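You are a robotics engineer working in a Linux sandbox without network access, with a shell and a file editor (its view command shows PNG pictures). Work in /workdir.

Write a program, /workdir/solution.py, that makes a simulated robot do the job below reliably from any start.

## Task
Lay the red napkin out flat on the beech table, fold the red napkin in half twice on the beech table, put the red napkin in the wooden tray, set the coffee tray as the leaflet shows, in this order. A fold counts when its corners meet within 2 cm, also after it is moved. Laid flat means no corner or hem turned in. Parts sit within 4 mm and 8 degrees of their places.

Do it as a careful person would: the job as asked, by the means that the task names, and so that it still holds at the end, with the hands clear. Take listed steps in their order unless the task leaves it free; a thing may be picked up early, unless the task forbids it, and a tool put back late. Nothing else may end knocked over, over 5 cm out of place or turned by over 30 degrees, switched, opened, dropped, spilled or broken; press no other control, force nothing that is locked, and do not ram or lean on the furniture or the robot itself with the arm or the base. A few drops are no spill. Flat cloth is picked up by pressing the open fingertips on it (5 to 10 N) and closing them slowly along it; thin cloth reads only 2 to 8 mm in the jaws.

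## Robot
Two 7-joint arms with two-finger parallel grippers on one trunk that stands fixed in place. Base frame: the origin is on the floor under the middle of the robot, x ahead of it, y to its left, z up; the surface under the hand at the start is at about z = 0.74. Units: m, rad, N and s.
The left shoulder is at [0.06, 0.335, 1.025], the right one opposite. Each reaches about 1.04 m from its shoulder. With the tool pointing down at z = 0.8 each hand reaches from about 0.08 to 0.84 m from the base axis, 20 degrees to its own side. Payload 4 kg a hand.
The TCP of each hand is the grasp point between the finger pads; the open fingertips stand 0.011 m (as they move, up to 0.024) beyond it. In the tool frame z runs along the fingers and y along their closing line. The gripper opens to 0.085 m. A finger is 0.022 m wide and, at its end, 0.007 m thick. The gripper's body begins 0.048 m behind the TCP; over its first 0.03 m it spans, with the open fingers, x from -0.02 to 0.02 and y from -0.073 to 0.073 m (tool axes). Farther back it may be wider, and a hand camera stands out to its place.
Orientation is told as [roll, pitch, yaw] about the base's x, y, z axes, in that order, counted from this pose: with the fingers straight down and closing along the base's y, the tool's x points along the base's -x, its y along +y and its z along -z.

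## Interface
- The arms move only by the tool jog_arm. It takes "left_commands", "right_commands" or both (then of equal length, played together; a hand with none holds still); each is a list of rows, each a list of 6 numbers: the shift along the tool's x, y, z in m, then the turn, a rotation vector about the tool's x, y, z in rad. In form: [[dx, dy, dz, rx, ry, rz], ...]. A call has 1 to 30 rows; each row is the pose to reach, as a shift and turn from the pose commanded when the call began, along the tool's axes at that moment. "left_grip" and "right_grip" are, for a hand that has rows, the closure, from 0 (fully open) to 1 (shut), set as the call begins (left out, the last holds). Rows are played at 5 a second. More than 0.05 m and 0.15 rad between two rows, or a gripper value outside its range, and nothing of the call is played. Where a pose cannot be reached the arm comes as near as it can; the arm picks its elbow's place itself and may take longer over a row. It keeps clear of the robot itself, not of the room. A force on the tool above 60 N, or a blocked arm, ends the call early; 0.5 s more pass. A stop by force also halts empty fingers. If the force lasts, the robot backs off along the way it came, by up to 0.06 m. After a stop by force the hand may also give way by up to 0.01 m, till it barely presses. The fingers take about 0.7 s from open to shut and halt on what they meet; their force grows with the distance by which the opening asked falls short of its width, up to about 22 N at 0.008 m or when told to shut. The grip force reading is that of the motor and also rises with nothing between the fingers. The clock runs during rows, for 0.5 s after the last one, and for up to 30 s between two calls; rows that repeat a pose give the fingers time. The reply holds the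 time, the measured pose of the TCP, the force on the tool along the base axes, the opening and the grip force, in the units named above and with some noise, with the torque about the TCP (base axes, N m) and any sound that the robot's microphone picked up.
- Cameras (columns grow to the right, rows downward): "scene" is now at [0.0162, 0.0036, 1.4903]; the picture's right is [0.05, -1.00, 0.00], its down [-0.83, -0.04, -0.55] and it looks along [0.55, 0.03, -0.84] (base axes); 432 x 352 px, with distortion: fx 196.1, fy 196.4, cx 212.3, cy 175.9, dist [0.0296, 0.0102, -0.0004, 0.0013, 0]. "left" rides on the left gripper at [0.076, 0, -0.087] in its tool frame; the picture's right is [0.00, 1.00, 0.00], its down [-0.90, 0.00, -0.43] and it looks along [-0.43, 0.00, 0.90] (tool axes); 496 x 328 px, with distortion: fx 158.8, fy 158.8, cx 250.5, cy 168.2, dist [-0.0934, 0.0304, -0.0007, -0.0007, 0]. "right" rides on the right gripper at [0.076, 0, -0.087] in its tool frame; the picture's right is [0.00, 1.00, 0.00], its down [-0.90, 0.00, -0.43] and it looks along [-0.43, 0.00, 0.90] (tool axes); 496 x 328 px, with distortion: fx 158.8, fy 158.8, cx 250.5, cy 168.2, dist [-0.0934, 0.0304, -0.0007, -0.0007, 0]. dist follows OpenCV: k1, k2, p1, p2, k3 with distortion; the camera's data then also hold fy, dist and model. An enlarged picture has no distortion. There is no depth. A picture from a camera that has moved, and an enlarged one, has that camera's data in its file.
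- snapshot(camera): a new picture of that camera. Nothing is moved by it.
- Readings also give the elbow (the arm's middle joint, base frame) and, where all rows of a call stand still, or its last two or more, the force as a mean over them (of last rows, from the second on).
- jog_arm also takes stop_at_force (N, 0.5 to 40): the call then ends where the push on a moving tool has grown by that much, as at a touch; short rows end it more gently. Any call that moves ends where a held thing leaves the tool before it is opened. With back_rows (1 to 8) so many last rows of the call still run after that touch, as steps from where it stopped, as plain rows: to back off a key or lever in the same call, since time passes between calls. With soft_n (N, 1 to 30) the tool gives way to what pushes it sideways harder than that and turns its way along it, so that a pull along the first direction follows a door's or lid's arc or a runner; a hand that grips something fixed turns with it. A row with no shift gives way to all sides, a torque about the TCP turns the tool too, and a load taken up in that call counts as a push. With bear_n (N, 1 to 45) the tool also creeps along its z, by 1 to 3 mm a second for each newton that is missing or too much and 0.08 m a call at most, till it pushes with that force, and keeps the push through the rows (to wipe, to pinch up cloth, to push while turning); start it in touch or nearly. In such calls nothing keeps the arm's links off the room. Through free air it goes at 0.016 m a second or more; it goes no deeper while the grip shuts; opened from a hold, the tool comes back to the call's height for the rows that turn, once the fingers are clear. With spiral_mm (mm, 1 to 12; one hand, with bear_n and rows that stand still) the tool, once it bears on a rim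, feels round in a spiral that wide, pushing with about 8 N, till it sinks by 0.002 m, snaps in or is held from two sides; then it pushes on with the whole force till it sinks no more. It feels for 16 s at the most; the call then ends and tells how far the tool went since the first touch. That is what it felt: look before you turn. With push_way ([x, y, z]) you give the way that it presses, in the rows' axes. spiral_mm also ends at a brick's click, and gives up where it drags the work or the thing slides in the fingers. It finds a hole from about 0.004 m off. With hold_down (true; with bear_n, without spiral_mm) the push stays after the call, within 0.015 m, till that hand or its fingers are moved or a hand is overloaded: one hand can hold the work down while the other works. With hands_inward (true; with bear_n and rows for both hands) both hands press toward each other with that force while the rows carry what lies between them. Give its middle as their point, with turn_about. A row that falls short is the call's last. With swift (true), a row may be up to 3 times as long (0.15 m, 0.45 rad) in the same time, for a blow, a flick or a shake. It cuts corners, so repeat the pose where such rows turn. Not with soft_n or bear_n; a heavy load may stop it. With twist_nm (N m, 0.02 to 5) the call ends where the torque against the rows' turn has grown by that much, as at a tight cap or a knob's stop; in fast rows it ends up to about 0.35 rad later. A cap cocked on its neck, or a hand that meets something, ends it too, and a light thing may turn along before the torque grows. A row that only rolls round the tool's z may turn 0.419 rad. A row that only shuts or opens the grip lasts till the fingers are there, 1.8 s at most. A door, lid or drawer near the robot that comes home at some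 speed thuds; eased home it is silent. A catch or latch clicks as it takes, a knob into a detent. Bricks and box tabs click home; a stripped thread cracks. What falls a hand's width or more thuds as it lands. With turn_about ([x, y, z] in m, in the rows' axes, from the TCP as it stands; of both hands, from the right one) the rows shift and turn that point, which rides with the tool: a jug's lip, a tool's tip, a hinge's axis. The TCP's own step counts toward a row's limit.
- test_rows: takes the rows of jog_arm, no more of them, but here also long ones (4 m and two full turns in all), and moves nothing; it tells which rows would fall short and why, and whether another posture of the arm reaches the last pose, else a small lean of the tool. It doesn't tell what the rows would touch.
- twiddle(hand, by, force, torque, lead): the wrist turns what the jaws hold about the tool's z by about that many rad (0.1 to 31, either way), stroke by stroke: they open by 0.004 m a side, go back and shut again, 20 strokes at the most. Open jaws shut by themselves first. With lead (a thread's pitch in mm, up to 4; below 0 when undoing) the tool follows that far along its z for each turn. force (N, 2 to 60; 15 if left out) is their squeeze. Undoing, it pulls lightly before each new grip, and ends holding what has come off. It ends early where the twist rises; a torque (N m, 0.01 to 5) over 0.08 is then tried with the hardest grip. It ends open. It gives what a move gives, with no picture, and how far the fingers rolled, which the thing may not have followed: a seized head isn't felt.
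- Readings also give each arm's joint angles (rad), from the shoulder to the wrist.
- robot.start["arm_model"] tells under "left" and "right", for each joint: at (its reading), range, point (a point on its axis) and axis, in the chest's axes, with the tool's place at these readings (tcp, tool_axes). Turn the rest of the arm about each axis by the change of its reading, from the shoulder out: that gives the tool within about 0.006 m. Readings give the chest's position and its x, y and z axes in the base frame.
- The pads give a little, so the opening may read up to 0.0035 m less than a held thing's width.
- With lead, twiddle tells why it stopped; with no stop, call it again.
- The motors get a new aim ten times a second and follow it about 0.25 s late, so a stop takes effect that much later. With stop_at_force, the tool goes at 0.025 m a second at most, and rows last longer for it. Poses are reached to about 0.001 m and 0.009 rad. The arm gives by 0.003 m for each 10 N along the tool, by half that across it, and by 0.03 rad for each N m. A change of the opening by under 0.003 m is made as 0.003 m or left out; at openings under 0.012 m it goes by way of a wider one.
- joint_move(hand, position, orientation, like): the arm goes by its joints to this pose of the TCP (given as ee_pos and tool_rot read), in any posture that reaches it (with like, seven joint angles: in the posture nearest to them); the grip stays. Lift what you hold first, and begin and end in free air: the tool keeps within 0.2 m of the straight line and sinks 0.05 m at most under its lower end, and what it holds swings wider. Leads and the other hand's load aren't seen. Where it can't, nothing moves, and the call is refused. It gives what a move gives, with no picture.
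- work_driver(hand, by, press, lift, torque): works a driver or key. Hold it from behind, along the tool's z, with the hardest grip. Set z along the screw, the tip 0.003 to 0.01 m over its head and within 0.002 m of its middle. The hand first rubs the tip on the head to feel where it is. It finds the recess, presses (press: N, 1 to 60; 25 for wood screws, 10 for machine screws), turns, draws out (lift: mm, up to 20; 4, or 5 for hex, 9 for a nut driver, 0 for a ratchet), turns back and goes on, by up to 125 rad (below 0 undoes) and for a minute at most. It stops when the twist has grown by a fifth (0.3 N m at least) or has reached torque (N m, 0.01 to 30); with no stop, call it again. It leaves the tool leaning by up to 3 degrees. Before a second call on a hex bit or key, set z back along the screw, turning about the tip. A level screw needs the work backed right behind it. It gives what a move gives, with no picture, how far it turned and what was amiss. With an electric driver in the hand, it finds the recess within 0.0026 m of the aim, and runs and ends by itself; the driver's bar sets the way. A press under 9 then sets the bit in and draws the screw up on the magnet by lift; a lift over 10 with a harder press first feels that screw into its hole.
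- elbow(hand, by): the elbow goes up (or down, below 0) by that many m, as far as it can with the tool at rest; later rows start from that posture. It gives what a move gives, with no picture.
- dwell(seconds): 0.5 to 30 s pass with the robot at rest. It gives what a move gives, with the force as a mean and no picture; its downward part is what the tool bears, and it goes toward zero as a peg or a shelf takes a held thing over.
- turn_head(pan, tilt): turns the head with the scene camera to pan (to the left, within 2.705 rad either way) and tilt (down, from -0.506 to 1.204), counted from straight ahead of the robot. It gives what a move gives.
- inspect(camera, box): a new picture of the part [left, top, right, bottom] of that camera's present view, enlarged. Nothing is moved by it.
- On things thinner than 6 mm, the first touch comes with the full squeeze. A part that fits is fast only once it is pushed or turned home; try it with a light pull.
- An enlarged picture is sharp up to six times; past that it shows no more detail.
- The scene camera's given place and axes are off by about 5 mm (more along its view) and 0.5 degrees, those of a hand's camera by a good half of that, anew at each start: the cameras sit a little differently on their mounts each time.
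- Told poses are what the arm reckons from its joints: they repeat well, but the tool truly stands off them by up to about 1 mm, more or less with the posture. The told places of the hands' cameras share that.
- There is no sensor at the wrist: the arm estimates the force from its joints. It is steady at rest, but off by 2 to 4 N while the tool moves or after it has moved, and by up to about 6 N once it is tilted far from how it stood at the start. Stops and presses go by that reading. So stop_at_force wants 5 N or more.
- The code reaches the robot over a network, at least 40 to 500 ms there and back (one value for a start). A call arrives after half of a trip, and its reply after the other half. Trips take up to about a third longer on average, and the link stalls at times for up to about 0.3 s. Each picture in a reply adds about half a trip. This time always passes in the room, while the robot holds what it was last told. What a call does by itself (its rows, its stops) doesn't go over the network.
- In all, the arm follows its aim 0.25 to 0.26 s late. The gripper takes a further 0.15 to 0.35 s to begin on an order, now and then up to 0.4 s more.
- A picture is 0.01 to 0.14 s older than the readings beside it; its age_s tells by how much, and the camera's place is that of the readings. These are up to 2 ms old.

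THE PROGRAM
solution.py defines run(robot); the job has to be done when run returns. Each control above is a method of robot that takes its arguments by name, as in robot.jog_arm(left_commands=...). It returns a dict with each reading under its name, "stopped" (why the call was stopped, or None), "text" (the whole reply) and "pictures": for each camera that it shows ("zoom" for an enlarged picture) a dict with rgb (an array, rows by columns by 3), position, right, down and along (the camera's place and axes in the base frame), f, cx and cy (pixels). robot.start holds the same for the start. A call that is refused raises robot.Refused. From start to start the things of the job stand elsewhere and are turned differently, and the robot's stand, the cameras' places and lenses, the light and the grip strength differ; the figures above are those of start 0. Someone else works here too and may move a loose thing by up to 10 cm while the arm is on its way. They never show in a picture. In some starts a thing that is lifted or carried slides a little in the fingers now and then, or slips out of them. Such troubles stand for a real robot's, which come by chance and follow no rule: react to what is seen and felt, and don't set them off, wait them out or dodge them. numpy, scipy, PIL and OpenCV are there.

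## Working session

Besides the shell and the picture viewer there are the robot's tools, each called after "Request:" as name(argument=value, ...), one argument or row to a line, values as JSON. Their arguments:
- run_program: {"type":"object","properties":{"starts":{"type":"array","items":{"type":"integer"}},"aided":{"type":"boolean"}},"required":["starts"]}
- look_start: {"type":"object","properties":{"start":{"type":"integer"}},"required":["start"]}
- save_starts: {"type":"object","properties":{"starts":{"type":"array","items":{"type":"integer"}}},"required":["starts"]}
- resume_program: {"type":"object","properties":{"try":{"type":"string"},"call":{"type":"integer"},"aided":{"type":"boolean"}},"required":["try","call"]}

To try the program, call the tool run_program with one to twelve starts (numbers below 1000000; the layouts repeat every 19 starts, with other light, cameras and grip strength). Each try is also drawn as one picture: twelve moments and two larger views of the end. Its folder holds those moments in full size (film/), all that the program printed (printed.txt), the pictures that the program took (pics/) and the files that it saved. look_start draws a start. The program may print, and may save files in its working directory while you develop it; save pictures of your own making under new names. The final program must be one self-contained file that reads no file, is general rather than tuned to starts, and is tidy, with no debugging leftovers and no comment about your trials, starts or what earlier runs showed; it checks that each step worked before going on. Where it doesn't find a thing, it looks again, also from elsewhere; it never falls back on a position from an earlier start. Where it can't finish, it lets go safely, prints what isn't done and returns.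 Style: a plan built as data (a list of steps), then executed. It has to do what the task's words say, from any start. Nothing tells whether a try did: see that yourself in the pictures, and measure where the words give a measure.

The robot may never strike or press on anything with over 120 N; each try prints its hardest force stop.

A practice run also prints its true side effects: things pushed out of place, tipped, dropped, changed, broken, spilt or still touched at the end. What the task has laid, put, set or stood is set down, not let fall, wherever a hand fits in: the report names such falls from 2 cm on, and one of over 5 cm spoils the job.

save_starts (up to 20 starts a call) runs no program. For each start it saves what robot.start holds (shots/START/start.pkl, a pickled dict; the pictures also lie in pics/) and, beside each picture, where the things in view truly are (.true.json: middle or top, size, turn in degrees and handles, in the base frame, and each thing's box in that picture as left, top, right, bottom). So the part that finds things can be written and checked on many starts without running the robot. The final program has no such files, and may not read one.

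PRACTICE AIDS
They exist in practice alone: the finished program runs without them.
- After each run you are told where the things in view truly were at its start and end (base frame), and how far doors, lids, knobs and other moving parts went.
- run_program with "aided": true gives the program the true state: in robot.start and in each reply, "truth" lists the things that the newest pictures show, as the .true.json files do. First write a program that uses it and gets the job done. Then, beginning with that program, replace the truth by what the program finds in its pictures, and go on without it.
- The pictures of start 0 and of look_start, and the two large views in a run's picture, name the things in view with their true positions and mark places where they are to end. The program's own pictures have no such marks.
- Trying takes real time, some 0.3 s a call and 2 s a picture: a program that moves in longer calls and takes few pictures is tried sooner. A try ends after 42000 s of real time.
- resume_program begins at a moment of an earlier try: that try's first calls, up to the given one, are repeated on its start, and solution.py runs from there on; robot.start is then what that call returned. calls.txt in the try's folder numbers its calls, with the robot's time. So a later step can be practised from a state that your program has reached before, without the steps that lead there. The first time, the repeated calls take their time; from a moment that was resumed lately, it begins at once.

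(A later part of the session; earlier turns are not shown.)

View /tmp/m0.png

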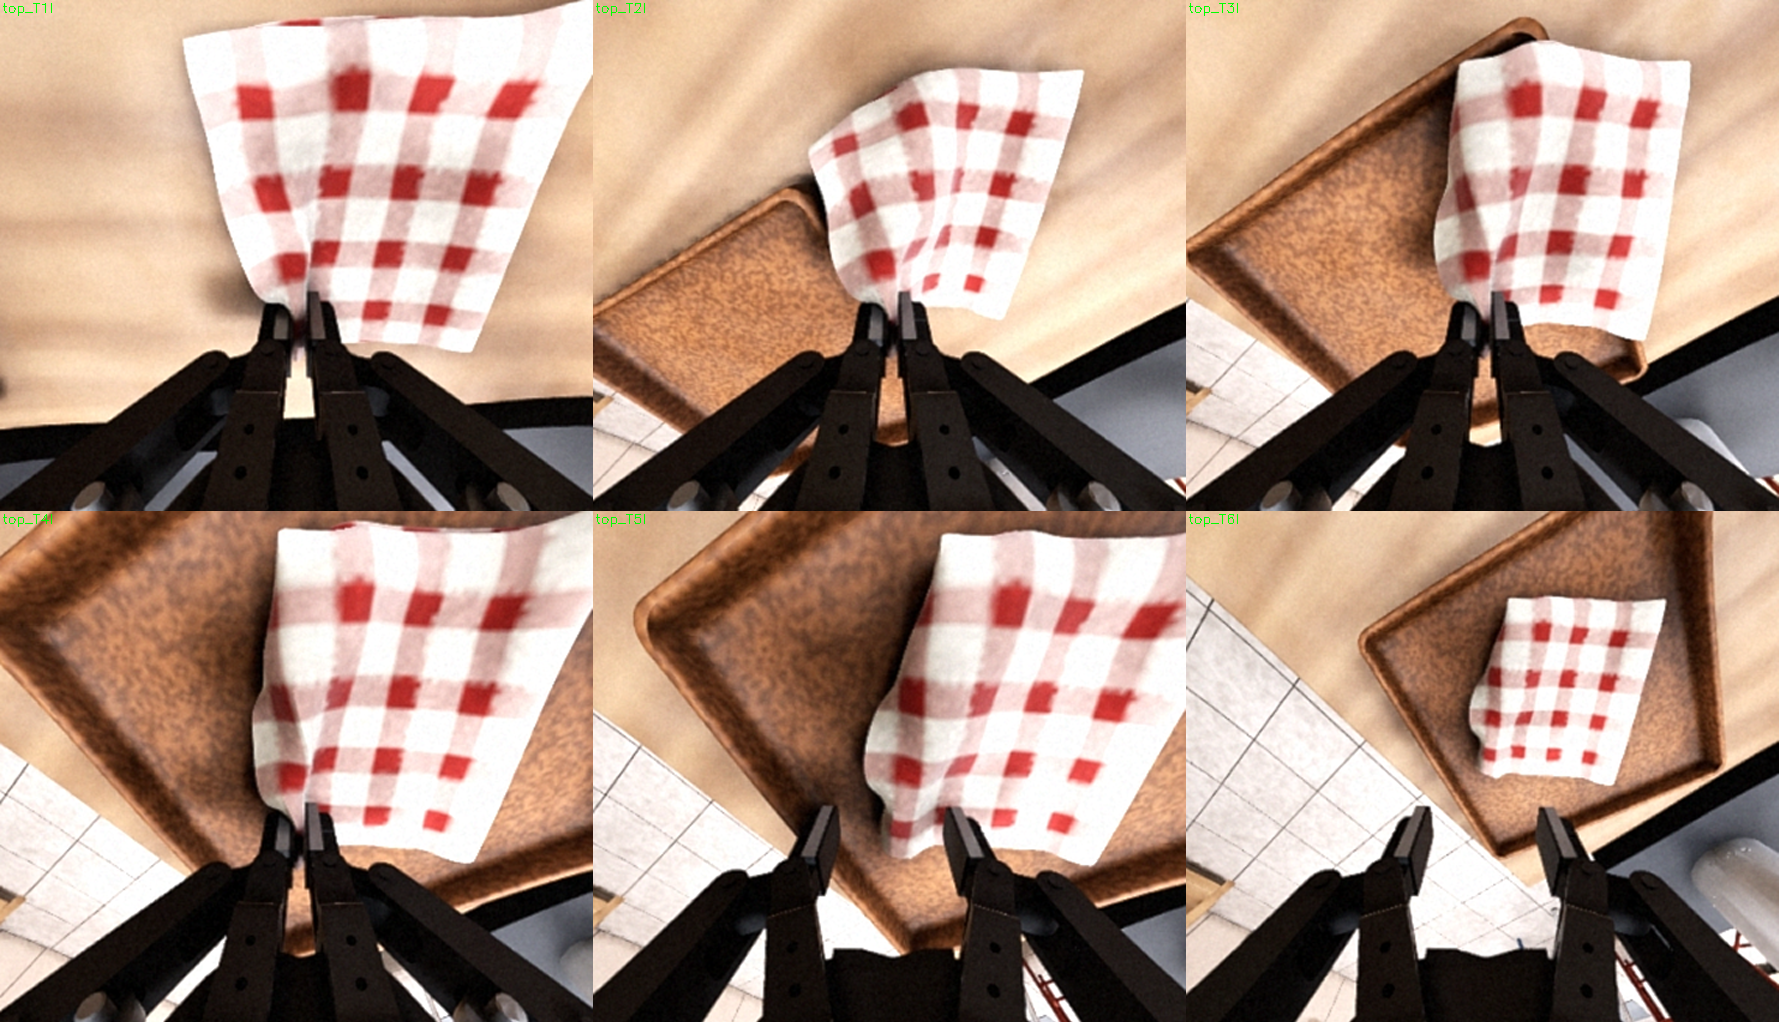

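```bash
cd /workdir; cat dev/cyc.py dev/tops.py dev/zs.py dev/draw.py dev/t.py; python3 dev/cyc.py 016
```

```text
import sys,re,glob
run=sys.argv[1]
ss=sys.argv[2].split(',') if len(sys.argv)>2 else [d.split('start')[1] for d in sorted(glob.glob(f'runs/{run}_start*'))]
for s in ss:
    print('==',s); out=''; on=False
    for l in open(f'runs/{run}_start{s}/log.txt'):
        if l.startswith('LOOK'):
            if out: print(out)
            w=l.split(); out='%s c%s a%s k%d '%(w[1],w[3],w[7][1:4],l.count('([')); on=False; first=True
        elif l.startswith('TRUE') and out and first: out+='op%s '%l.split()[2]; first=False
        elif l.startswith('PLAN'): w=l.split(); out+='%s w%s t%s '%('BC' if w[4]=='True' else '',w[6],w[8])
        elif l.startswith('TAKE'): out+='+'.join(re.findall(r"\('(\w+)'",l))
        elif l.startswith('NEAR'): out+=' NOTNEAR' if 'False' in l else ''
        elif l.startswith(('STEP','FAILED')): out+=' ['+l.strip()+']'
        elif l.startswith('#') and 'jog' in l and out:
            g=[round(1000*float(x),1) for x in re.findall(r'gap ([-\d.]+)',l)]
            F=re.findall(r'F\[(.*?)\]',l); P=[eval(x) for x in re.findall(r'[LR] (\[.*?\])',l)]
            st=re.search(r' t [\d.]+ (.*?) ?[LR] \[',l).group(1).strip()[:20]
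            if "_grip': 1.0" in l: on=True; out+=' |%s%s'%('SMOOTH' if 'swift' in l else '',g); on='swift' not in l
            elif on and "_grip': 0." in l: on=False
            elif on and 'bear_n' not in l:
                sp=round(sum((a-b)**2 for a,b in zip(*P))**.5,3) if len(P)==2 else ''
                out+=' |%s%s %s%s'%('STR ' if 'stop_at' in l else '',sp,g,(' !'+st) if st else '')
        elif l.startswith('     [') and 'reach' in l: out+=' [reach]'
    print(out.replace(', ',','))
import sys,cv2,numpy as np,glob,os,re
# tops.py run scale tags  starts
run,sc=sys.argv[1],float(sys.argv[2]); tags=sys.argv[3].split(','); starts=sys.argv[4].split(',') if len(sys.argv)>4 else [d.split('start')[1] for d in sorted(glob.glob(f'runs/{run}_start*'))]
S=int(320*sc);Hh=int(266*sc)
M=np.zeros((len(starts)*Hh,len(tags)*S,3),np.uint8)
for r,s in enumerate(starts):
    for c,t in enumerate(tags):
        f=f'runs/{run}_start{s}/top_{t}.png'
        if t.startswith('z'):
            z=sorted(glob.glob(f'runs/{run}_start{s}/pics/*_zoom.png')); k=int(t[1:]); f=z[k] if k<len(z) else ''
        if not os.path.exists(f): continue
        im=cv2.imread(f); k=min(S/im.shape[1],Hh/im.shape[0]); im=cv2.resize(im,None,fx=k,fy=k,interpolation=cv2.INTER_AREA)[:Hh,:S]
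        cv2.putText(im,f'{s}:{t}',(2,12),0,0.45,(0,255,0),1)
        M[r*Hh:r*Hh+im.shape[0],c*S:c*S+im.shape[1]]=im
cv2.imwrite('/tmp/m0.png',M)
"""zs.py run cols scale start:tag ... : raw top views (no marks) with true corners"""
import sys; exec(open('/workdir/dev/t.py').read())
import re
def looks(run,s):
    d=f'/workdir/runs/{run}_start{s}'; pm=picmap(d); out={}; L=open(d+'/log.txt').read().split('\n')
    for i,l in enumerate(L):
        if l.startswith('LOOK'):
            w=l.split(); t=L[i+1].split(); out[w[1]]=(pm[int(w[3])],eval(t[4]) if t and t[0]=='TRUE' else None,t[2] if t else '')
    return out
if __name__=='__main__':
    run,cols,sc=sys.argv[1],int(sys.argv[2]),float(sys.argv[3]); ims=[]
    for a in sys.argv[4:]:
        s,tag=a.split(':'); f,C,op=looks(run,s)[tag]; P=loadpic(f); c=np.mean(C,0)[:2] if float(op)>0.7 else None
        if c is None: c=P.position[:2]+P.axes[2,:2]*(0.74-P.position[2])/P.axes[2,2]; c=np.array([0.39,c[1]])
        v=TopView(P,c-0.175,c+0.175,0.001/sc); o=np.clip(v.rgb[...,::-1]-4,0,255).astype(np.uint8).copy()
        for i,q in enumerate(C): cv2.circle(o,ip(v.pixel(np.array(q[:2]))),2,(0,200,0),-1)
        cv2.putText(o,a+' '+op+' z'+','.join('%d'%(1000*q[2]-740) for q in C),(2,12),0,0.45,(0,0,0),1); ims.append(o)
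    grid(ims,cols)
def ip(p): return tuple(int(round(float(v))) for v in p)
def draw_cloth(c,truth=None,label=''):
    v=c.view; o=np.clip(v.rgb[...,::-1]-4,0,255).astype(np.uint8).copy()
    if c.found:
        px=v.pixel(c.outline); n=len(px)
        cv2.polylines(o,[px.round().astype(np.int32)],True,(60,60,60),1)
        for a,m in c.hem_runs():
            if m>25: cv2.polylines(o,[(px-v.pixel(c.outline+c.normal*0.003)+px)[(a+np.arange(m))%n].round().astype(np.int32)],False,(255,80,0),2)
        for k in c.corners:
            cv2.circle(o,ip(v.pixel(k.xy)),9,(255,0,255) if k.parity else (0,255,255),2); cv2.putText(o,'%d'%(100*k.score),ip(v.pixel(k.xy-sum(k.legs)*0.018)+[-8,4]),0,0.45,(0,0,0),1)
    if truth is not None:
        for i,q in enumerate(truth): cv2.putText(o,str(i),ip(v.pixel(np.array(q[:2]))+[-5,5]),0,0.55,(0,150,0),2)
    cv2.putText(o,label,(2,14),0,0.55,(0,0,0),2)
    return o
import sys,json,glob,pickle,os,importlib.util,time
import numpy as np,cv2
def build(*parts):
    ns={}
    exec(compile(''.join(open(f).read() for f in sorted(glob.glob('/workdir/src/*.py'))),'sol','exec'),ns); return ns
globals().update(build())
def loadpic(path):
    p=json.load(open(path[:-4]+'.json')); p['rgb']=cv2.imread(path)[:,:,::-1].copy(); return Picture(p)
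def grid(ims,cols,out='/tmp/m0.png',scale=1):
    H=max(i.shape[0] for i in ims);W=max(i.shape[1] for i in ims); rows=(len(ims)+cols-1)//cols
    M=np.zeros((rows*H,cols*W,3),np.uint8)
    for k,i in enumerate(ims):
        r,c=divmod(k,cols); M[r*H:r*H+i.shape[0],c*W:c*W+i.shape[1]]=i
    if scale!=1: M=cv2.resize(M,None,fx=scale,fy=scale,interpolation=cv2.INTER_AREA)
    cv2.imwrite(out,M)
exec(open('/workdir/dev/draw.py').read())
def picmap(d):
    """log call number -> picture file"""
    ns=[int(l.split()[0][1:]) for l in open(d+'/log.txt') if l.startswith('#') and l.split()[1] in('snapshot','inspect')]
    fs=[f for f in sorted(glob.glob(d+'/pics/*.png')) if not f.split('/')[-1].startswith('000')]
    return dict(zip(ns,fs[-len(ns):] if len(fs)>len(ns) else fs))
== 19
01 c19 a.22 k0 op0.21  w1 t1.51 hem+fold |[4.0, 3.2] |0.14 [4.0, 3.2] |STR 0.141 [4.0, 3.2] !stopped in row 1 (le |0.14 [4.0, 3.2]
02 c34 a.23 k0 op0.23  w1 t-.05 fold+fold |[3.6, 2.9] |0.185 [2.3, 2.9] |STR 0.247 [2.3, 2.9] !stopped in row 1 (le |0.238 [2.3, 2.9]
03 c50 a.39 k2 op0.37  w1 t-.65 corner+fold |[2.3, 2.9] |0.199 [2.0, 2.9] |STR 0.226 [2.0, 2.9] !stopped in row 1 (le |0.22 [2.0, 2.9]
04 c64 a.39 k1 op0.38  w1 t0.00 corner |[2.3] | [2.3] | [2.3]
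05 c76 a.35 k1 op0.35  w1 t1.46 fold+corner |[4.0, 2.3] |0.176 [2.9, 2.3] |STR 0.22 [2.9, 2.3] !stopped in row 2 (ri |0.216 [2.9, 2.3]
06 c91 a.59 k2 op0.59  w1 t-.36 hem+corner |[3.2, 2.3] |0.243 [3.2, 2.0] |STR 0.29 [3.2, 2.0] !stopped in row 2 (le |0.282 [3.2, 2.0]
07 c105 a.42 k1 op0.43  w1 t-.79 hem+hem |[4.9, 2.3] |0.139 [2.0, 2.3] |STR 0.167 [2.0, 2.3] !stopped in row 1 (ri |0.159 [2.0, 2.3]
08 c119 a.60 k1 op0.59  w1 t-.10 fold+corner |[7.6, 3.2] |0.197 [7.2, 3.2] |STR 0.256 [7.2, 3.2] !stopped in row 1 (le |0.244 [7.2, 3.2]
09 c135 a.73 k1 op0.73  w1 t1.31 hem+corner |[3.6, 2.3] |0.182 [3.2, 2.3] |STR 0.198 [3.2, 2.3] !stopped in row 1 (le |0.187 [3.2, 2.3]
10 c149 a.64 k1 op0.64  w1 t0.00 hem+corner |[2.9, 2.3] |0.227 [2.9, 2.3] |STR 0.243 [2.9, 2.3] !stopped in row 1 (le |0.232 [2.9, 2.3]
11 c163 a.63 k2 op0.63  w1 t0.31 corner+hem |[2.3, 2.3] |0.119 [2.3, 2.3] |STR 0.139 [2.3, 2.3] !stopped in row 1 (le |0.132 [2.3, 2.3]
12 c178 a.70 k1 op0.68 
== 21
01 c19 a.20 k2 op0.21  w1 t0.00 corner |[2.4] | [2.4] | [2.4]
02 c31 a.35 k1 op0.35  w1 t-1.81 corner+hem |[2.0, 5.5] |0.144 [2.0, 0.0] !stopped in row 3 (ri |0.148 [2.0, 0.0] | [0.0] | [2.0]
03 c46 a.25 k0 op0.25  w1 t1.30 fold+fold |[3.5, 3.3] |0.152 [3.5, 2.9] |STR 0.164 [3.3, 2.4] !stopped in row 1 (le |0.161 [3.3, 2.4]
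04 c60 a.30 k0 op0.31  w1 t0.14 fold+fold |[5.9, 2.9] |0.144 [3.3, 2.9] |STR 0.181 [3.3, 2.9] !stopped in row 1 (le |0.175 [2.9, 2.9]
05 c74 a.63 k2 op0.62 BC w-1 t-.10 corner+corner |[2.4, 2.0] |0.238 [2.4, 2.0] |STR 0.263 [2.4, 2.0] |0.262 [2.4, 2.0]
06 c88 a.82 k3 op0.8 BC w1 t-1.55 corner+corner |[3.3, 3.3] |0.193 [2.0, 2.0] |STR 0.231 [2.0, 2.0] !stopped in row 1 (le |0.225 [2.0, 2.0]
07 c102 a.85 k2 op0.84  w1 t1.47 corner+hem |[2.0, 2.0] |0.208 [2.0, 2.0] |STR 0.221 [2.0, 2.0] !stopped in row 1 (ri |0.215 [2.0, 2.0]
08 c116 a.96 k2 op0.93 BC w1 t-1.50 corner+corner |[2.0, 2.0] |0.256 [2.0, 2.0] |STR 0.261 [2.0, 2.0] |0.264 [2.0, 2.0]
09 c130 a.99 k3 op0.98 BC w1 t-1.55 corner+corner |[3.3, 2.0] |0.256 [2.0, 2.0] |STR 0.262 [2.0, 2.0] |0.265 [2.0, 2.0]
10 c144 a.01 k4 op0.99  [STEP flat]
11 c146 a.01 k4 op0.99 fold+fold |[2.0, 2.0] |0.266 [2.0, 2.0]
12 c157 a.51 k3 op0.53  [STEP fold1]
13 c159 a.52 k3 op0.53 fold+fold [reach] NOTNEAR
14 c162 a.52 k3 op0.53 fold+fold |[2.9, 3.5] |0.123 [2.9, 3.5] |0.124 [2.9, 3.5] |0.123 [2.9, 3.5]
15 c178 a.26 k2 op0.26  [STEP fold2 (0.072,.008,10)]
16 c180 a.26 k2 op0.26 fold |[3.3] | [3.3] | [3.3]
17 c197 a.26 k2 op0.26 
== 22
01 c20 a.21 k0 op0.2  w1 t1.51 fold+fold |[5.6, 3.2] |0.103 [4.4, 2.9] [reach] |STR 0.107 [4.4, 2.9] [reach] |0.095 [4.4, 2.9]
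02 c34 a.20 k1 op0.2  w1 t0.00 corner |[4.0] | [0.0] !stopped in row 3 (le | [0.0] |0.63 [0.0, 54.3]
03 c43 a.19 k0 op0.2  w1 t0.14 fold+fold |[2.0, 6.4] |0.15 [2.0, 2.9] |STR 0.292 [2.0, 2.9] !stopped in row 3 (ri |0.286 [2.0, 2.9]
04 c57 a.43 k2 op0.4  w1 t0.34 fold+corner |[5.2, 3.2] |0.191 [2.9, 3.2] |STR 0.228 [2.9, 3.2] !stopped in row 1 (le |0.22 [2.9, 3.2]
05 c71 a.30 k0 op0.3  w1 t0.05 fold+fold |[5.6, 5.6] |0.195 [3.2, 5.2] |STR 0.221 [3.2, 5.2] !stopped in row 1 (ri |0.211 [3.2, 5.2]
06 c85 a.32 k1 op0.3  w1 t0.00 corner |[2.0] | [2.0] | [2.0]
07 c97 a.31 k1 op0.33  w1 t1.61 fold+corner |[3.2, 2.3] |0.217 [3.2, 2.0] |STR 0.265 [3.2, 2.0] !stopped in row 1 (ri |0.256 [3.2, 2.0]
08 c112 a.29 k1 op0.29  w1 t0.45 fold+corner |[4.4, 2.3] |0.113 [2.3, 2.3] |STR 0.114 [2.3, 2.3] !stopped in row 1 (ri |0.113 [2.3, 2.3]
09 c126 a.37 k1 op0.37  w1 t1.72 hem+corner |[6.8, 2.0] |0.156 [2.9, 2.9] |STR 0.156 [3.2, 2.0] !stopped in row 1 (le |0.154 [3.2, 2.0]
10 c140 a.74 k1 op0.73  w1 t1.44 hem+corner |[2.0, 2.9] |0.186 [2.0, 2.3] |STR 0.209 [2.0, 2.3] !stopped in row 1 (ri |0.199 [2.0, 2.3]
11 c154 a.96 k3 op0.93 
== 23
01 c20 a.18 k0 op0.17  w1 t-1.41 fold+fold |[3.6, 3.3] |0.137 [4.0, 3.6] |STR 0.138 [3.6, 3.3] !stopped in row 1 (ri |0.133 [3.6, 3.3]
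02 c34 a.32 k1 op0.31  w1 t0.05 hem+corner |[4.0, 3.3] |0.179 [3.6, 3.3] |STR 0.213 [4.0, 3.6] !stopped in row 1 (le |0.205 [4.0, 3.3]
03 c48 a.53 k1 op0.52  w1 t-.97 corner+hem |[4.3, 5.3] |0.186 [2.0, 2.6] |STR 0.223 [2.0, 2.6] !stopped in row 1 (ri |0.21 [2.0, 2.6]
04 c62 a.56 k1 op0.55  w1 t1.36 hem+corner |[8.9, 4.0] |0.166 [3.3, 2.0] |STR 0.168 [3.3, 2.0] !stopped in row 1 (le |0.166 [3.3, 2.0]
05 c76 a.72 k1 op0.7  w1 t-1.49 corner+hem |[2.0, 4.0] |0.145 [2.0, 3.6] |STR 0.151 [2.0, 3.6] !stopped in row 1 (le |0.146 [2.0, 2.6]
06 c90 a.60 k1 op0.59  w1 t1.61 corner+hem |[3.3, 2.0] |0.15 [2.6, 2.0] |STR 0.154 [2.3, 2.0] !stopped in row 1 (le |0.145 [2.3, 2.0]
07 c104 a.57 k1 op0.55  w1 t1.52 hem+corner |[3.3, 2.0] |0.15 [2.6, 2.0] |STR 0.151 [2.6, 2.0] !stopped in row 1 (le |0.148 [2.6, 2.0]
08 c118 a.91 k2 op0.88  w1 t1.31 hem+corner |[2.0, 2.3] |0.212 [2.0, 2.3] |STR 0.242 [2.0, 2.3] !stopped in row 1 (le |0.231 [2.0, 2.3]
09 c133 a.88 k3 op0.85 BC w-1 t0.05 corner+corner |[2.6, 5.3] |0.255 [2.0, 2.0] |STR 0.262 [2.0, 2.0] |0.26 [2.0, 2.0]
10 c147 a.91 k3 op0.89 
== 25
01 c19 a.22 k1 op0.23  w1 t-1.28 fold+fold |[2.9, 8.4] |0.138 [2.9, 2.9] |STR 0.23 [3.2, 2.9] !stopped in row 2 (le |0.223 [3.2, 2.9]
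02 c33 a.60 k3 op0.59 BC w-1 t0.73 corner+corner |[2.9, 3.6] |0.245 [2.5, 2.1] |STR 0.264 [2.5, 2.1] |0.262 [2.5, 2.1]
03 c47 a.89 k4 op0.9  |SMOOTH[0.0, 0.0] |SMOOTH[0.0, 0.0] [reach]
04 c57 a.96 k4 op0.96  [STEP flat]
05 c59 a.96 k4 op0.96 fold+fold |[2.1, 2.5] |0.266 [2.1, 2.1]
06 c70 a.55 k4 op0.54  [FAILED the first fold is not true]
07 c72 a.55 k4 op0.54 BC w1 t-.29 corner+corner |[2.5, 2.5] |0.249 [2.1, 2.1] |0.251 [2.1, 2.1]
08 c85 a.68 k2 op0.67 BC w-1 t-.37 corner+corner |[2.1, 4.0] |0.259 [2.1, 2.1] |0.26 [2.1, 2.1]
09 c98 a.96 k3 op0.96 BC w1 t1.58 corner+corner |[3.2, 2.5] |0.249 [2.1, 2.5] |STR 0.262 [2.1, 2.5] |0.264 [2.1, 2.5]
10 c113 a.97 k2 op0.97 BC w1 t1.55 corner+corner |[2.1, 2.5] |0.26 [2.1, 2.5] |0.26 [2.1, 2.5]
11 c126 a.97 k2 op0.99  [STEP flat]
12 c128 a.97 k2 op0.99 fold+fold |[6.8, 2.1] |0.267 [2.5, 2.1]
13 c139 a.51 k1 op0.51  [STEP fold1]
14 c141 a.51 k1 op0.51 fold+fold |[7.2, 6.1] |0.112 [2.9, 2.9] |0.113 [2.9, 2.9] |0.114 [2.9, 2.9]
15 c157 a.29 k2 op0.29  [STEP fold2 (0.064,.016,10)]
16 c159 a.28 k2 op0.29 fold |[10.1] | [10.1] | [10.1]
17 c176 a.22 k1 op0.23 
== 26
01 c19 a.19 k0 op0.18  w1 t1.35 fold+fold |[2.9, 4.8] |0.111 [2.4, 3.3] [reach] |STR 0.133 [2.4, 3.3] !stopped in row 3 (ri |0.121 [2.4, 3.3]
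02 c33 a.25 k1 op0.23  w1 t-.68 fold+corner |[2.9, 2.4] |0.142 [2.9, 2.4] |STR 0.347 [2.9, 2.9] |0.348 [2.9, 2.9]
03 c47 a.43 k1 op0.43  w1 t-.60 corner+hem |[2.4, 6.8] |0.177 [2.0, 7.3] |STR 0.198 [2.0, 7.7] !stopped in row 1 (ri |0.194 [2.0, 7.3]
04 c61 a.78 k2 op0.76 BC w-1 t-.07 corner+corner |[2.0, 2.4] |0.252 [2.0, 2.4] |STR 0.264 [2.0, 1.5] |0.262 [2.0, 1.5]
05 c75 a.88 k2 op0.88 BC w1 t0.02 corner+corner |[4.4, 2.0] |0.253 [1.5, 2.0] |STR 0.263 [1.5, 2.0] |0.263 [1.5, 2.0]
06 c89 a.97 k2 op0.96  w1 t0.06 corner+hem |[2.0, 9.7] |0.219 [2.0, 9.7] |STR 0.229 [2.0, 9.7] !stopped in row 1 (le |0.225 [2.0, 9.7]
07 c103 a.85 k2 op0.83  w1 t-.03 hem+corner |[3.3, 2.4] |0.202 [2.0, 2.4] |STR 0.218 [2.0, 2.4] !stopped in row 1 (le |0.208 [2.0, 2.4]
08 c117 a.73 k1 op0.72  w1 t-1.45 hem+hem |[2.9, 4.4] |0.148 [2.0, 2.9] |STR 0.153 [2.0, 2.9] !stopped in row 1 (ri |0.15 [2.0, 2.9]
09 c131 a.50 k1 op0.5  w1 t0.66 fold+corner |[8.4, 2.4] |0.212 [8.4, 2.4] |STR 0.347 [8.4, 2.4] !stopped in row 2 (le |0.339 [8.4, 2.4]
10 c146 a.30 k2 op0.29  w1 t0.30 fold+corner |[2.0, 3.5] |0.195 [2.0, 2.4] |STR 0.213 [2.0, 2.4] !stopped in row 1 (le |0.206 [2.0, 2.4]
11 c160 a.55 k2 op0.53 
== 28
01 c19 a.22 k1 op0.22  w1 t-1.26 corner+hem |[2.1, 4.7] |0.165 [2.1, 4.4] |STR 0.186 [2.1, 4.4] !stopped in row 1 (ri |0.18 [2.1, 4.4]
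02 c33 a.26 k2 op0.24  w1 t0.17 corner+fold |[2.9, 2.1] |0.203 [2.9, 2.1] |STR 0.295 [2.9, 2.1] !stopped in row 2 (ri |0.287 [2.9, 2.1]
03 c48 a.68 k2 op0.66 BC w-1 t-.19 corner+corner |[2.1, 2.1] |0.256 [2.1, 2.1] |STR 0.261 [2.1, 2.1] |0.262 [1.6, 2.1]
04 c62 a.86 k4 op0.85 BC w-1 t-.01 corner+corner |[2.1, 2.3] |0.255 [2.1, 2.1] |STR 0.26 [2.1, 2.1] |0.26 [2.1, 2.1]
05 c76 a.89 k4 op0.88 BC w1 t1.48 corner+corner |[2.1, 2.3] |0.248 [2.1, 2.1] |STR 0.265 [2.1, 2.1] |0.266 [2.1, 2.1]
06 c91 a.98 k4 op0.96  [STEP flat]
07 c93 a.98 k4 op0.96 fold+fold |[1.6, 2.1] |0.267 [1.6, 2.1]
08 c104 a.53 k1 op0.52  [STEP fold1]
09 c106 a.53 k1 op0.52 fold+fold |[4.7, 3.6] |0.108 [2.3, 3.6] |0.11 [2.3, 3.6] |0.108 [2.3, 3.6] [reach]
10 c122 a.61 k1 op0.26  [FAILED the second fold is not true] [STEP fold2 (0.072,.0245,10)]
11 c124 a.27 k1 op0.26 fold |[6.0] | [2.9] | [2.9]
12 c141 a.27 k0 op0.27  [STEP square]
13 c145 a.27 k0 op0.27 fold |[3.6] | [2.3] | [2.3] | [2.9] |[6.0] | [6.0]
== 30
01 c19 a.19 k0 op0.18  w1 t-1.35 fold+fold |[6.1, 6.3] |0.14 [4.8, 2.7] |STR 0.168 [5.3, 2.7] !stopped in row 1 (ri |0.157 [3.6, 2.7]
02 c33 a.23 k1 op0.21  w1 t0.11 fold+corner |[2.7, 2.3] |0.189 [2.7, 2.1] |STR 0.314 [2.7, 0.0] !stopped in row 2 (ri | [0.0] | [2.7]
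03 c48 a.33 k2 op0.34  w1 t-.75 hem+corner |[2.3, 3.2] |0.143 [2.3, 2.7] |STR 0.329 [2.1, 3.2] !stopped in row 3 (ri |0.32 [2.1, 3.2]
04 c62 a.47 k1 op0.47  w1 t0.00 corner |[2.1] | [2.1] | [2.1]
05 c74 a.29 k0 op0.29  w1 t1.45 fold+hem |[3.6, 2.7] |0.179 [3.2, 2.7] |STR 0.206 [3.2, 2.3] !stopped in row 1 (le |0.197 [3.2, 2.7]
06 c89 a.71 k1 op0.69  w1 t0.21 corner+hem |[2.3, 3.2] |0.189 [2.3, 2.1] |STR 0.225 [2.3, 2.1] !stopped in row 1 (le |0.214 [2.3, 2.1]
07 c103 a.85 k2 op0.81  w1 t-.08 hem+corner |[2.1, 2.1] |0.182 [2.1, 2.1] |STR 0.201 [2.1, 2.1] !stopped in row 1 (le |0.194 [2.1, 2.3]
08 c118 a.84 k1 op0.82  w1 t0.07 corner+hem |[2.3, 2.1] |0.212 [2.3, 2.1] |STR 0.229 [2.3, 2.1] !stopped in row 1 (ri |0.225 [2.3, 2.1]
09 c132 a.83 k3 op0.8 BC w-1 t-.03 corner+corner |[2.3, 2.3] |0.253 [2.3, 2.3] |STR 0.263 [2.3, 2.3] |0.263 [2.7, 2.3]
10 c146 a.85 k3 op0.84 BC w1 t-1.47 corner+corner |[2.1, 2.3] |0.192 [2.1, 2.3] |STR 0.231 [2.1, 2.3] |0.231 [2.1, 2.3]
11 c160 a.99 k3 op0.97 
== 31
01 c19 a.23 k0 op0.22  w1 t-1.39 fold+fold |[3.8, 6.3] |0.149 [3.2, 3.5] |STR 0.199 [3.2, 3.5] !stopped in row 1 (ri |0.191 [3.2, 3.5]
02 c33 a.41 k1 op0.4  w1 t0.59 fold+corner |[8.8, 2.4] |0.201 [3.2, 2.4] |STR 0.242 [3.2, 2.4] !stopped in row 1 (ri |0.232 [3.2, 2.4]
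03 c47 a.86 k2 op0.83  w1 t0.26 corner+hem |[2.8, 2.4] |0.201 [2.1, 2.4] |STR 0.215 [2.1, 2.4] !stopped in row 1 (le |0.209 [2.1, 2.1]
04 c62 a.85 k1 op0.8  w1 t-.01 hem+corner |[8.0, 2.4] |0.201 [8.0, 2.4] |STR 0.224 [8.0, 2.4] !stopped in row 1 (le |0.216 [8.0, 2.4]
05 c76 a.86 k2 op0.83 BC w-1 t0.04 corner+corner |[2.4, 2.4] |0.255 [2.1, 2.4] |STR 0.265 [2.1, 2.4] |0.264 [2.1, 2.4]
06 c90 a.92 k3 op0.91 BC w-1 t-.01 corner+corner |[2.1, 2.1] |0.254 [2.1, 2.1] |STR 0.262 [2.1, 2.1] |0.264 [2.1, 2.1]
07 c104 a.88 k4 op0.87  |SMOOTH[0.0, 0.0] |SMOOTH[0.0, 0.0]
08 c114 a.99 k4 op0.97  [STEP flat]
09 c116 a.99 k4 op0.97 fold+fold |[2.1, 2.1] |0.266 [2.1, 2.1]
10 c127 a.50 k3 op0.47  [STEP fold1]
11 c129 a.50 k3 op0.47 fold+fold |[4.6, 3.2] |0.098 [3.2, 3.2] |0.098 [3.2, 3.2] |0.098 [3.2, 3.2] [reach]
12 c145 a.27 k2 op0.27  [STEP fold2 (0.072,.0245,10)] [reach]
13 c147 a.27 k3 op0.27 fold |[3.5] | [3.5] [reach] | [3.5] [reach] [reach] [reach]
14 c164 a.25 k1 op0.23  [STEP square] [reach] [reach]
15 c168 a.25 k1 op0.23 fold |[4.9] | [3.5] [reach] | [3.5] [reach] [reach] [reach] [reach] [reach] [reach] [reach] [reach] [reach] [FAILED the wooden tray is not to be seen] [reach]
16 c193 a.17 k0 op0.17 
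== 33
01 c19 a.26 k1 op0.27  w1 t-1.28 corner+fold |[3.3, 3.3] |0.184 [2.0, 3.3] |STR 0.277 [2.0, 3.3] !stopped in row 2 (ri |0.269 [2.0, 3.3]
02 c33 a.40 k3 op0.4  w1 t0.26 fold+corner |[2.0, 2.3] |0.221 [2.0, 2.3] |STR 0.254 [2.0, 2.3] !stopped in row 1 (le |0.241 [2.0, 2.3]
03 c47 a.86 k4 op0.86 BC w-1 t0.13 corner+corner |[2.0, 2.6] |0.254 [2.0, 2.3] |STR 0.262 [2.0, 2.3] |0.263 [2.0, 2.6]
04 c61 a.95 k4 op0.97  |SMOOTH[0.0, 0.0] |SMOOTH[0.0, 0.0]
05 c71 a.97 k4 op0.99  [STEP flat]
06 c73 a.97 k4 op0.99 fold+fold |[2.0, 2.0] |0.262 [2.0, 2.0]
07 c84 a.55 k5 op0.55  [FAILED the first fold is not true]
08 c86 a.55 k5 op0.55 BC w-1 t-.13 corner+corner |[2.3, 2.6] |0.263 [2.3, 2.3] |0.262 [2.3, 2.3]
09 c99 a.52 k3 op0.53  w1 t-.01 corner+corner |[2.3, 4.0] |0.255 [2.0, 2.3] |STR 0.264 [2.0, 2.3] !stopped in row 1 (le |0.255 [2.0, 2.3]
10 c114 a.41 k0 op0.44  w1 t-.02 hem+hem |[4.0, 3.3] |0.135 [2.6, 3.3] |STR 0.138 [2.6, 2.6] !stopped in row 1 (le |0.134 [2.6, 2.6]
11 c128 a.36 k1 op0.38  w1 t-1.05 corner+fold |[2.0, 5.6] |0.184 [2.0, 2.6] |STR 0.201 [2.0, 2.6] !stopped in row 1 (ri |0.196 [2.0, 2.6]
12 c142 a.23 k2 op0.24  w1 t0.00 corner |[4.0] | [2.6] | [3.6]
13 c154 a.36 k0 op0.37  w1 t1.21 fold+hem |[3.6, 5.3] |0.184 [3.6, 2.6] |STR 0.229 [3.6, 2.6] !stopped in row 1 (le |0.221 [3.6, 2.6]
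14 c168 a.37 k2 op0.39  w1 t-.31 corner+fold |[2.0, 4.0] |0.226 [2.0, 2.6] |STR 0.272 [2.0, 2.6] !stopped in row 1 (le |0.266 [2.0, 2.6]
15 c183 a.33 k2 op0.34 
== 34
01 c19 a.24 k1 op0.24  w1 t-1.22 corner+fold |[6.3, 10.5] |0.146 [0.0, 4.5] !stopped in row 3 (le |0.147 [0.0, 4.5] | [0.0] | [3.9]
02 c34 a.25 k1 op0.25  w1 t-1.21 corner+fold |[3.9, 3.3] |0.204 [2.4, 2.7] |STR 0.279 [2.4, 2.4] !stopped in row 2 (le |0.271 [2.4, 2.4]
03 c48 a.35 k1 op0.34  w1 t0.91 hem+corner |[7.5, 4.8] |0.144 [3.3, 2.1] |STR 0.168 [3.3, 2.1] !stopped in row 1 (le |0.163 [3.3, 2.1]
04 c62 a.57 k2 op0.56  w1 t1.78 hem+corner |[2.1, 2.4] |0.15 [2.1, 2.4] |STR 0.151 [2.1, 2.4] !stopped in row 1 (ri |0.149 [2.1, 2.4]
05 c76 a.85 k2 op0.84 BC w-1 t-.22 corner+corner |[2.1, 2.1] |0.22 [2.1, 2.1] |STR 0.232 [2.1, 2.1] |0.232 [2.1, 2.1]
06 c90 a.95 k3 op0.93 BC w1 t-.06 corner+corner |[2.1, 2.1] |0.259 [2.1, 2.1] |STR 0.264 [2.1, 2.1] |0.265 [2.1, 2.1]
07 c104 a.99 k4 op0.97  [STEP flat]
08 c106 a.99 k4 op0.97 fold+fold |[2.4, 3.3] |0.266 [2.4, 2.1]
09 c117 a.51 k1 op0.51  [STEP fold1]
10 c119 a.51 k1 op0.51 fold+fold |[3.9, 4.8] |0.121 [3.9, 4.5] |0.12 [3.9, 4.5] |0.122 [3.9, 4.5]
11 c135 a.25 k0 op0.25  [STEP fold2 (0.072,.008,10)]
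12 c137 a.25 k0 op0.25 fold |[6.3] | [6.3] | [6.3]
13 c154 a.26 k0 op0.25  [STEP square]
14 c158 a.26 k1 op0.25 fold |[4.8] | [4.8] | [4.8] | [4.8] |[6.0] | [6.0]
== 37
01 c19 a.23 k1 op0.23  w1 t1.61 fold+corner |[2.3, 2.9] |0.183 [2.3, 2.1] |STR 0.23 [2.3, 1.6] !stopped in row 1 (ri |0.222 [2.3, 1.6]
02 c34 a.25 k1 op0.23  w1 t-.27 fold+corner |[2.1, 2.1] |0.186 [2.1, 2.1] |STR 0.35 [2.1, 2.1] |0.349 [2.1, 2.1]
03 c48 a.41 k1 op0.38  w1 t0.59 fold+corner |[2.3, 2.1] |0.186 [2.3, 2.1] |STR 0.237 [2.3, 2.1] !stopped in row 1 (ri |0.232 [2.3, 2.1]
04 c62 a.72 k3 op0.69 BC w-1 t0.37 corner+corner |[2.1, 2.1] |0.259 [2.1, 2.1] |STR 0.268 [2.1, 2.1] |0.265 [2.1, 2.1]
05 c76 a.96 k2 op0.93  w1 t0.04 corner+hem |[2.1, 2.1] |0.194 [2.1, 2.1] |STR 0.198 [2.1, 2.1] !stopped in row 1 (ri |0.192 [2.1, 2.1]
06 c90 a.81 k1 op0.78  w1 t1.53 corner+hem |[3.1, 2.3] |0.13 [2.9, 2.3] |STR 0.149 [2.9, 2.3] !stopped in row 1 (le |0.142 [2.9, 2.3]
07 c105 a.63 k1 op0.62  w1 t1.50 hem+corner |[2.1, 2.3] |0.128 [2.1, 3.6] |STR 0.124 [2.1, 2.1] !stopped in row 1 (le |0.123 [2.1, 2.1]
08 c120 a.66 k2 op0.64 BC w1 t1.40 corner+corner |[2.1, 2.3] |0.219 [2.1, 2.3] |STR 0.232 [2.1, 2.3] |0.233 [2.1, 2.3]
09 c134 a.97 k2 op0.94  w1 t-.08 corner+hem |[2.3, 9.1] |0.163 [2.3, 9.1] |STR 0.181 [2.3, 9.1] !stopped in row 1 (ri |0.172 [2.3, 9.1]
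10 c150 a.81 k2 op0.79  w1 t-1.46 corner+corner |[2.9, 2.1] |0.248 [2.3, 2.1] |STR 0.264 [2.3, 2.1] !stopped in row 1 (ri |0.258 [2.3, 2.1]
11 c164 a.01 k3 op0.97 
```

```bash
cd /workdir; python3 dev/zs.py 016 6 0.93 19:06 19:08 19:09 19:10 19:11 19:12 21:06 21:07 21:08 21:09 22:10 22:11 23:03 23:04 23:05 23:06 23:08 23:09 23:10 25:09 25:10 26:05 26:06 26:07 ; cp /tmp/m0.png /tmp/m1.png; python3 dev/zs.py 016 6 0.93 30:06 30:07 30:08 30:09 30:10 30:11 31:03 31:04 31:05 31:06 31:07 34:04 34:05 34:06 37:04 37:05 37:06 37:07 37:08 37:09 37:10 37:11 28:04 28:05
```

```text
(no output)
```

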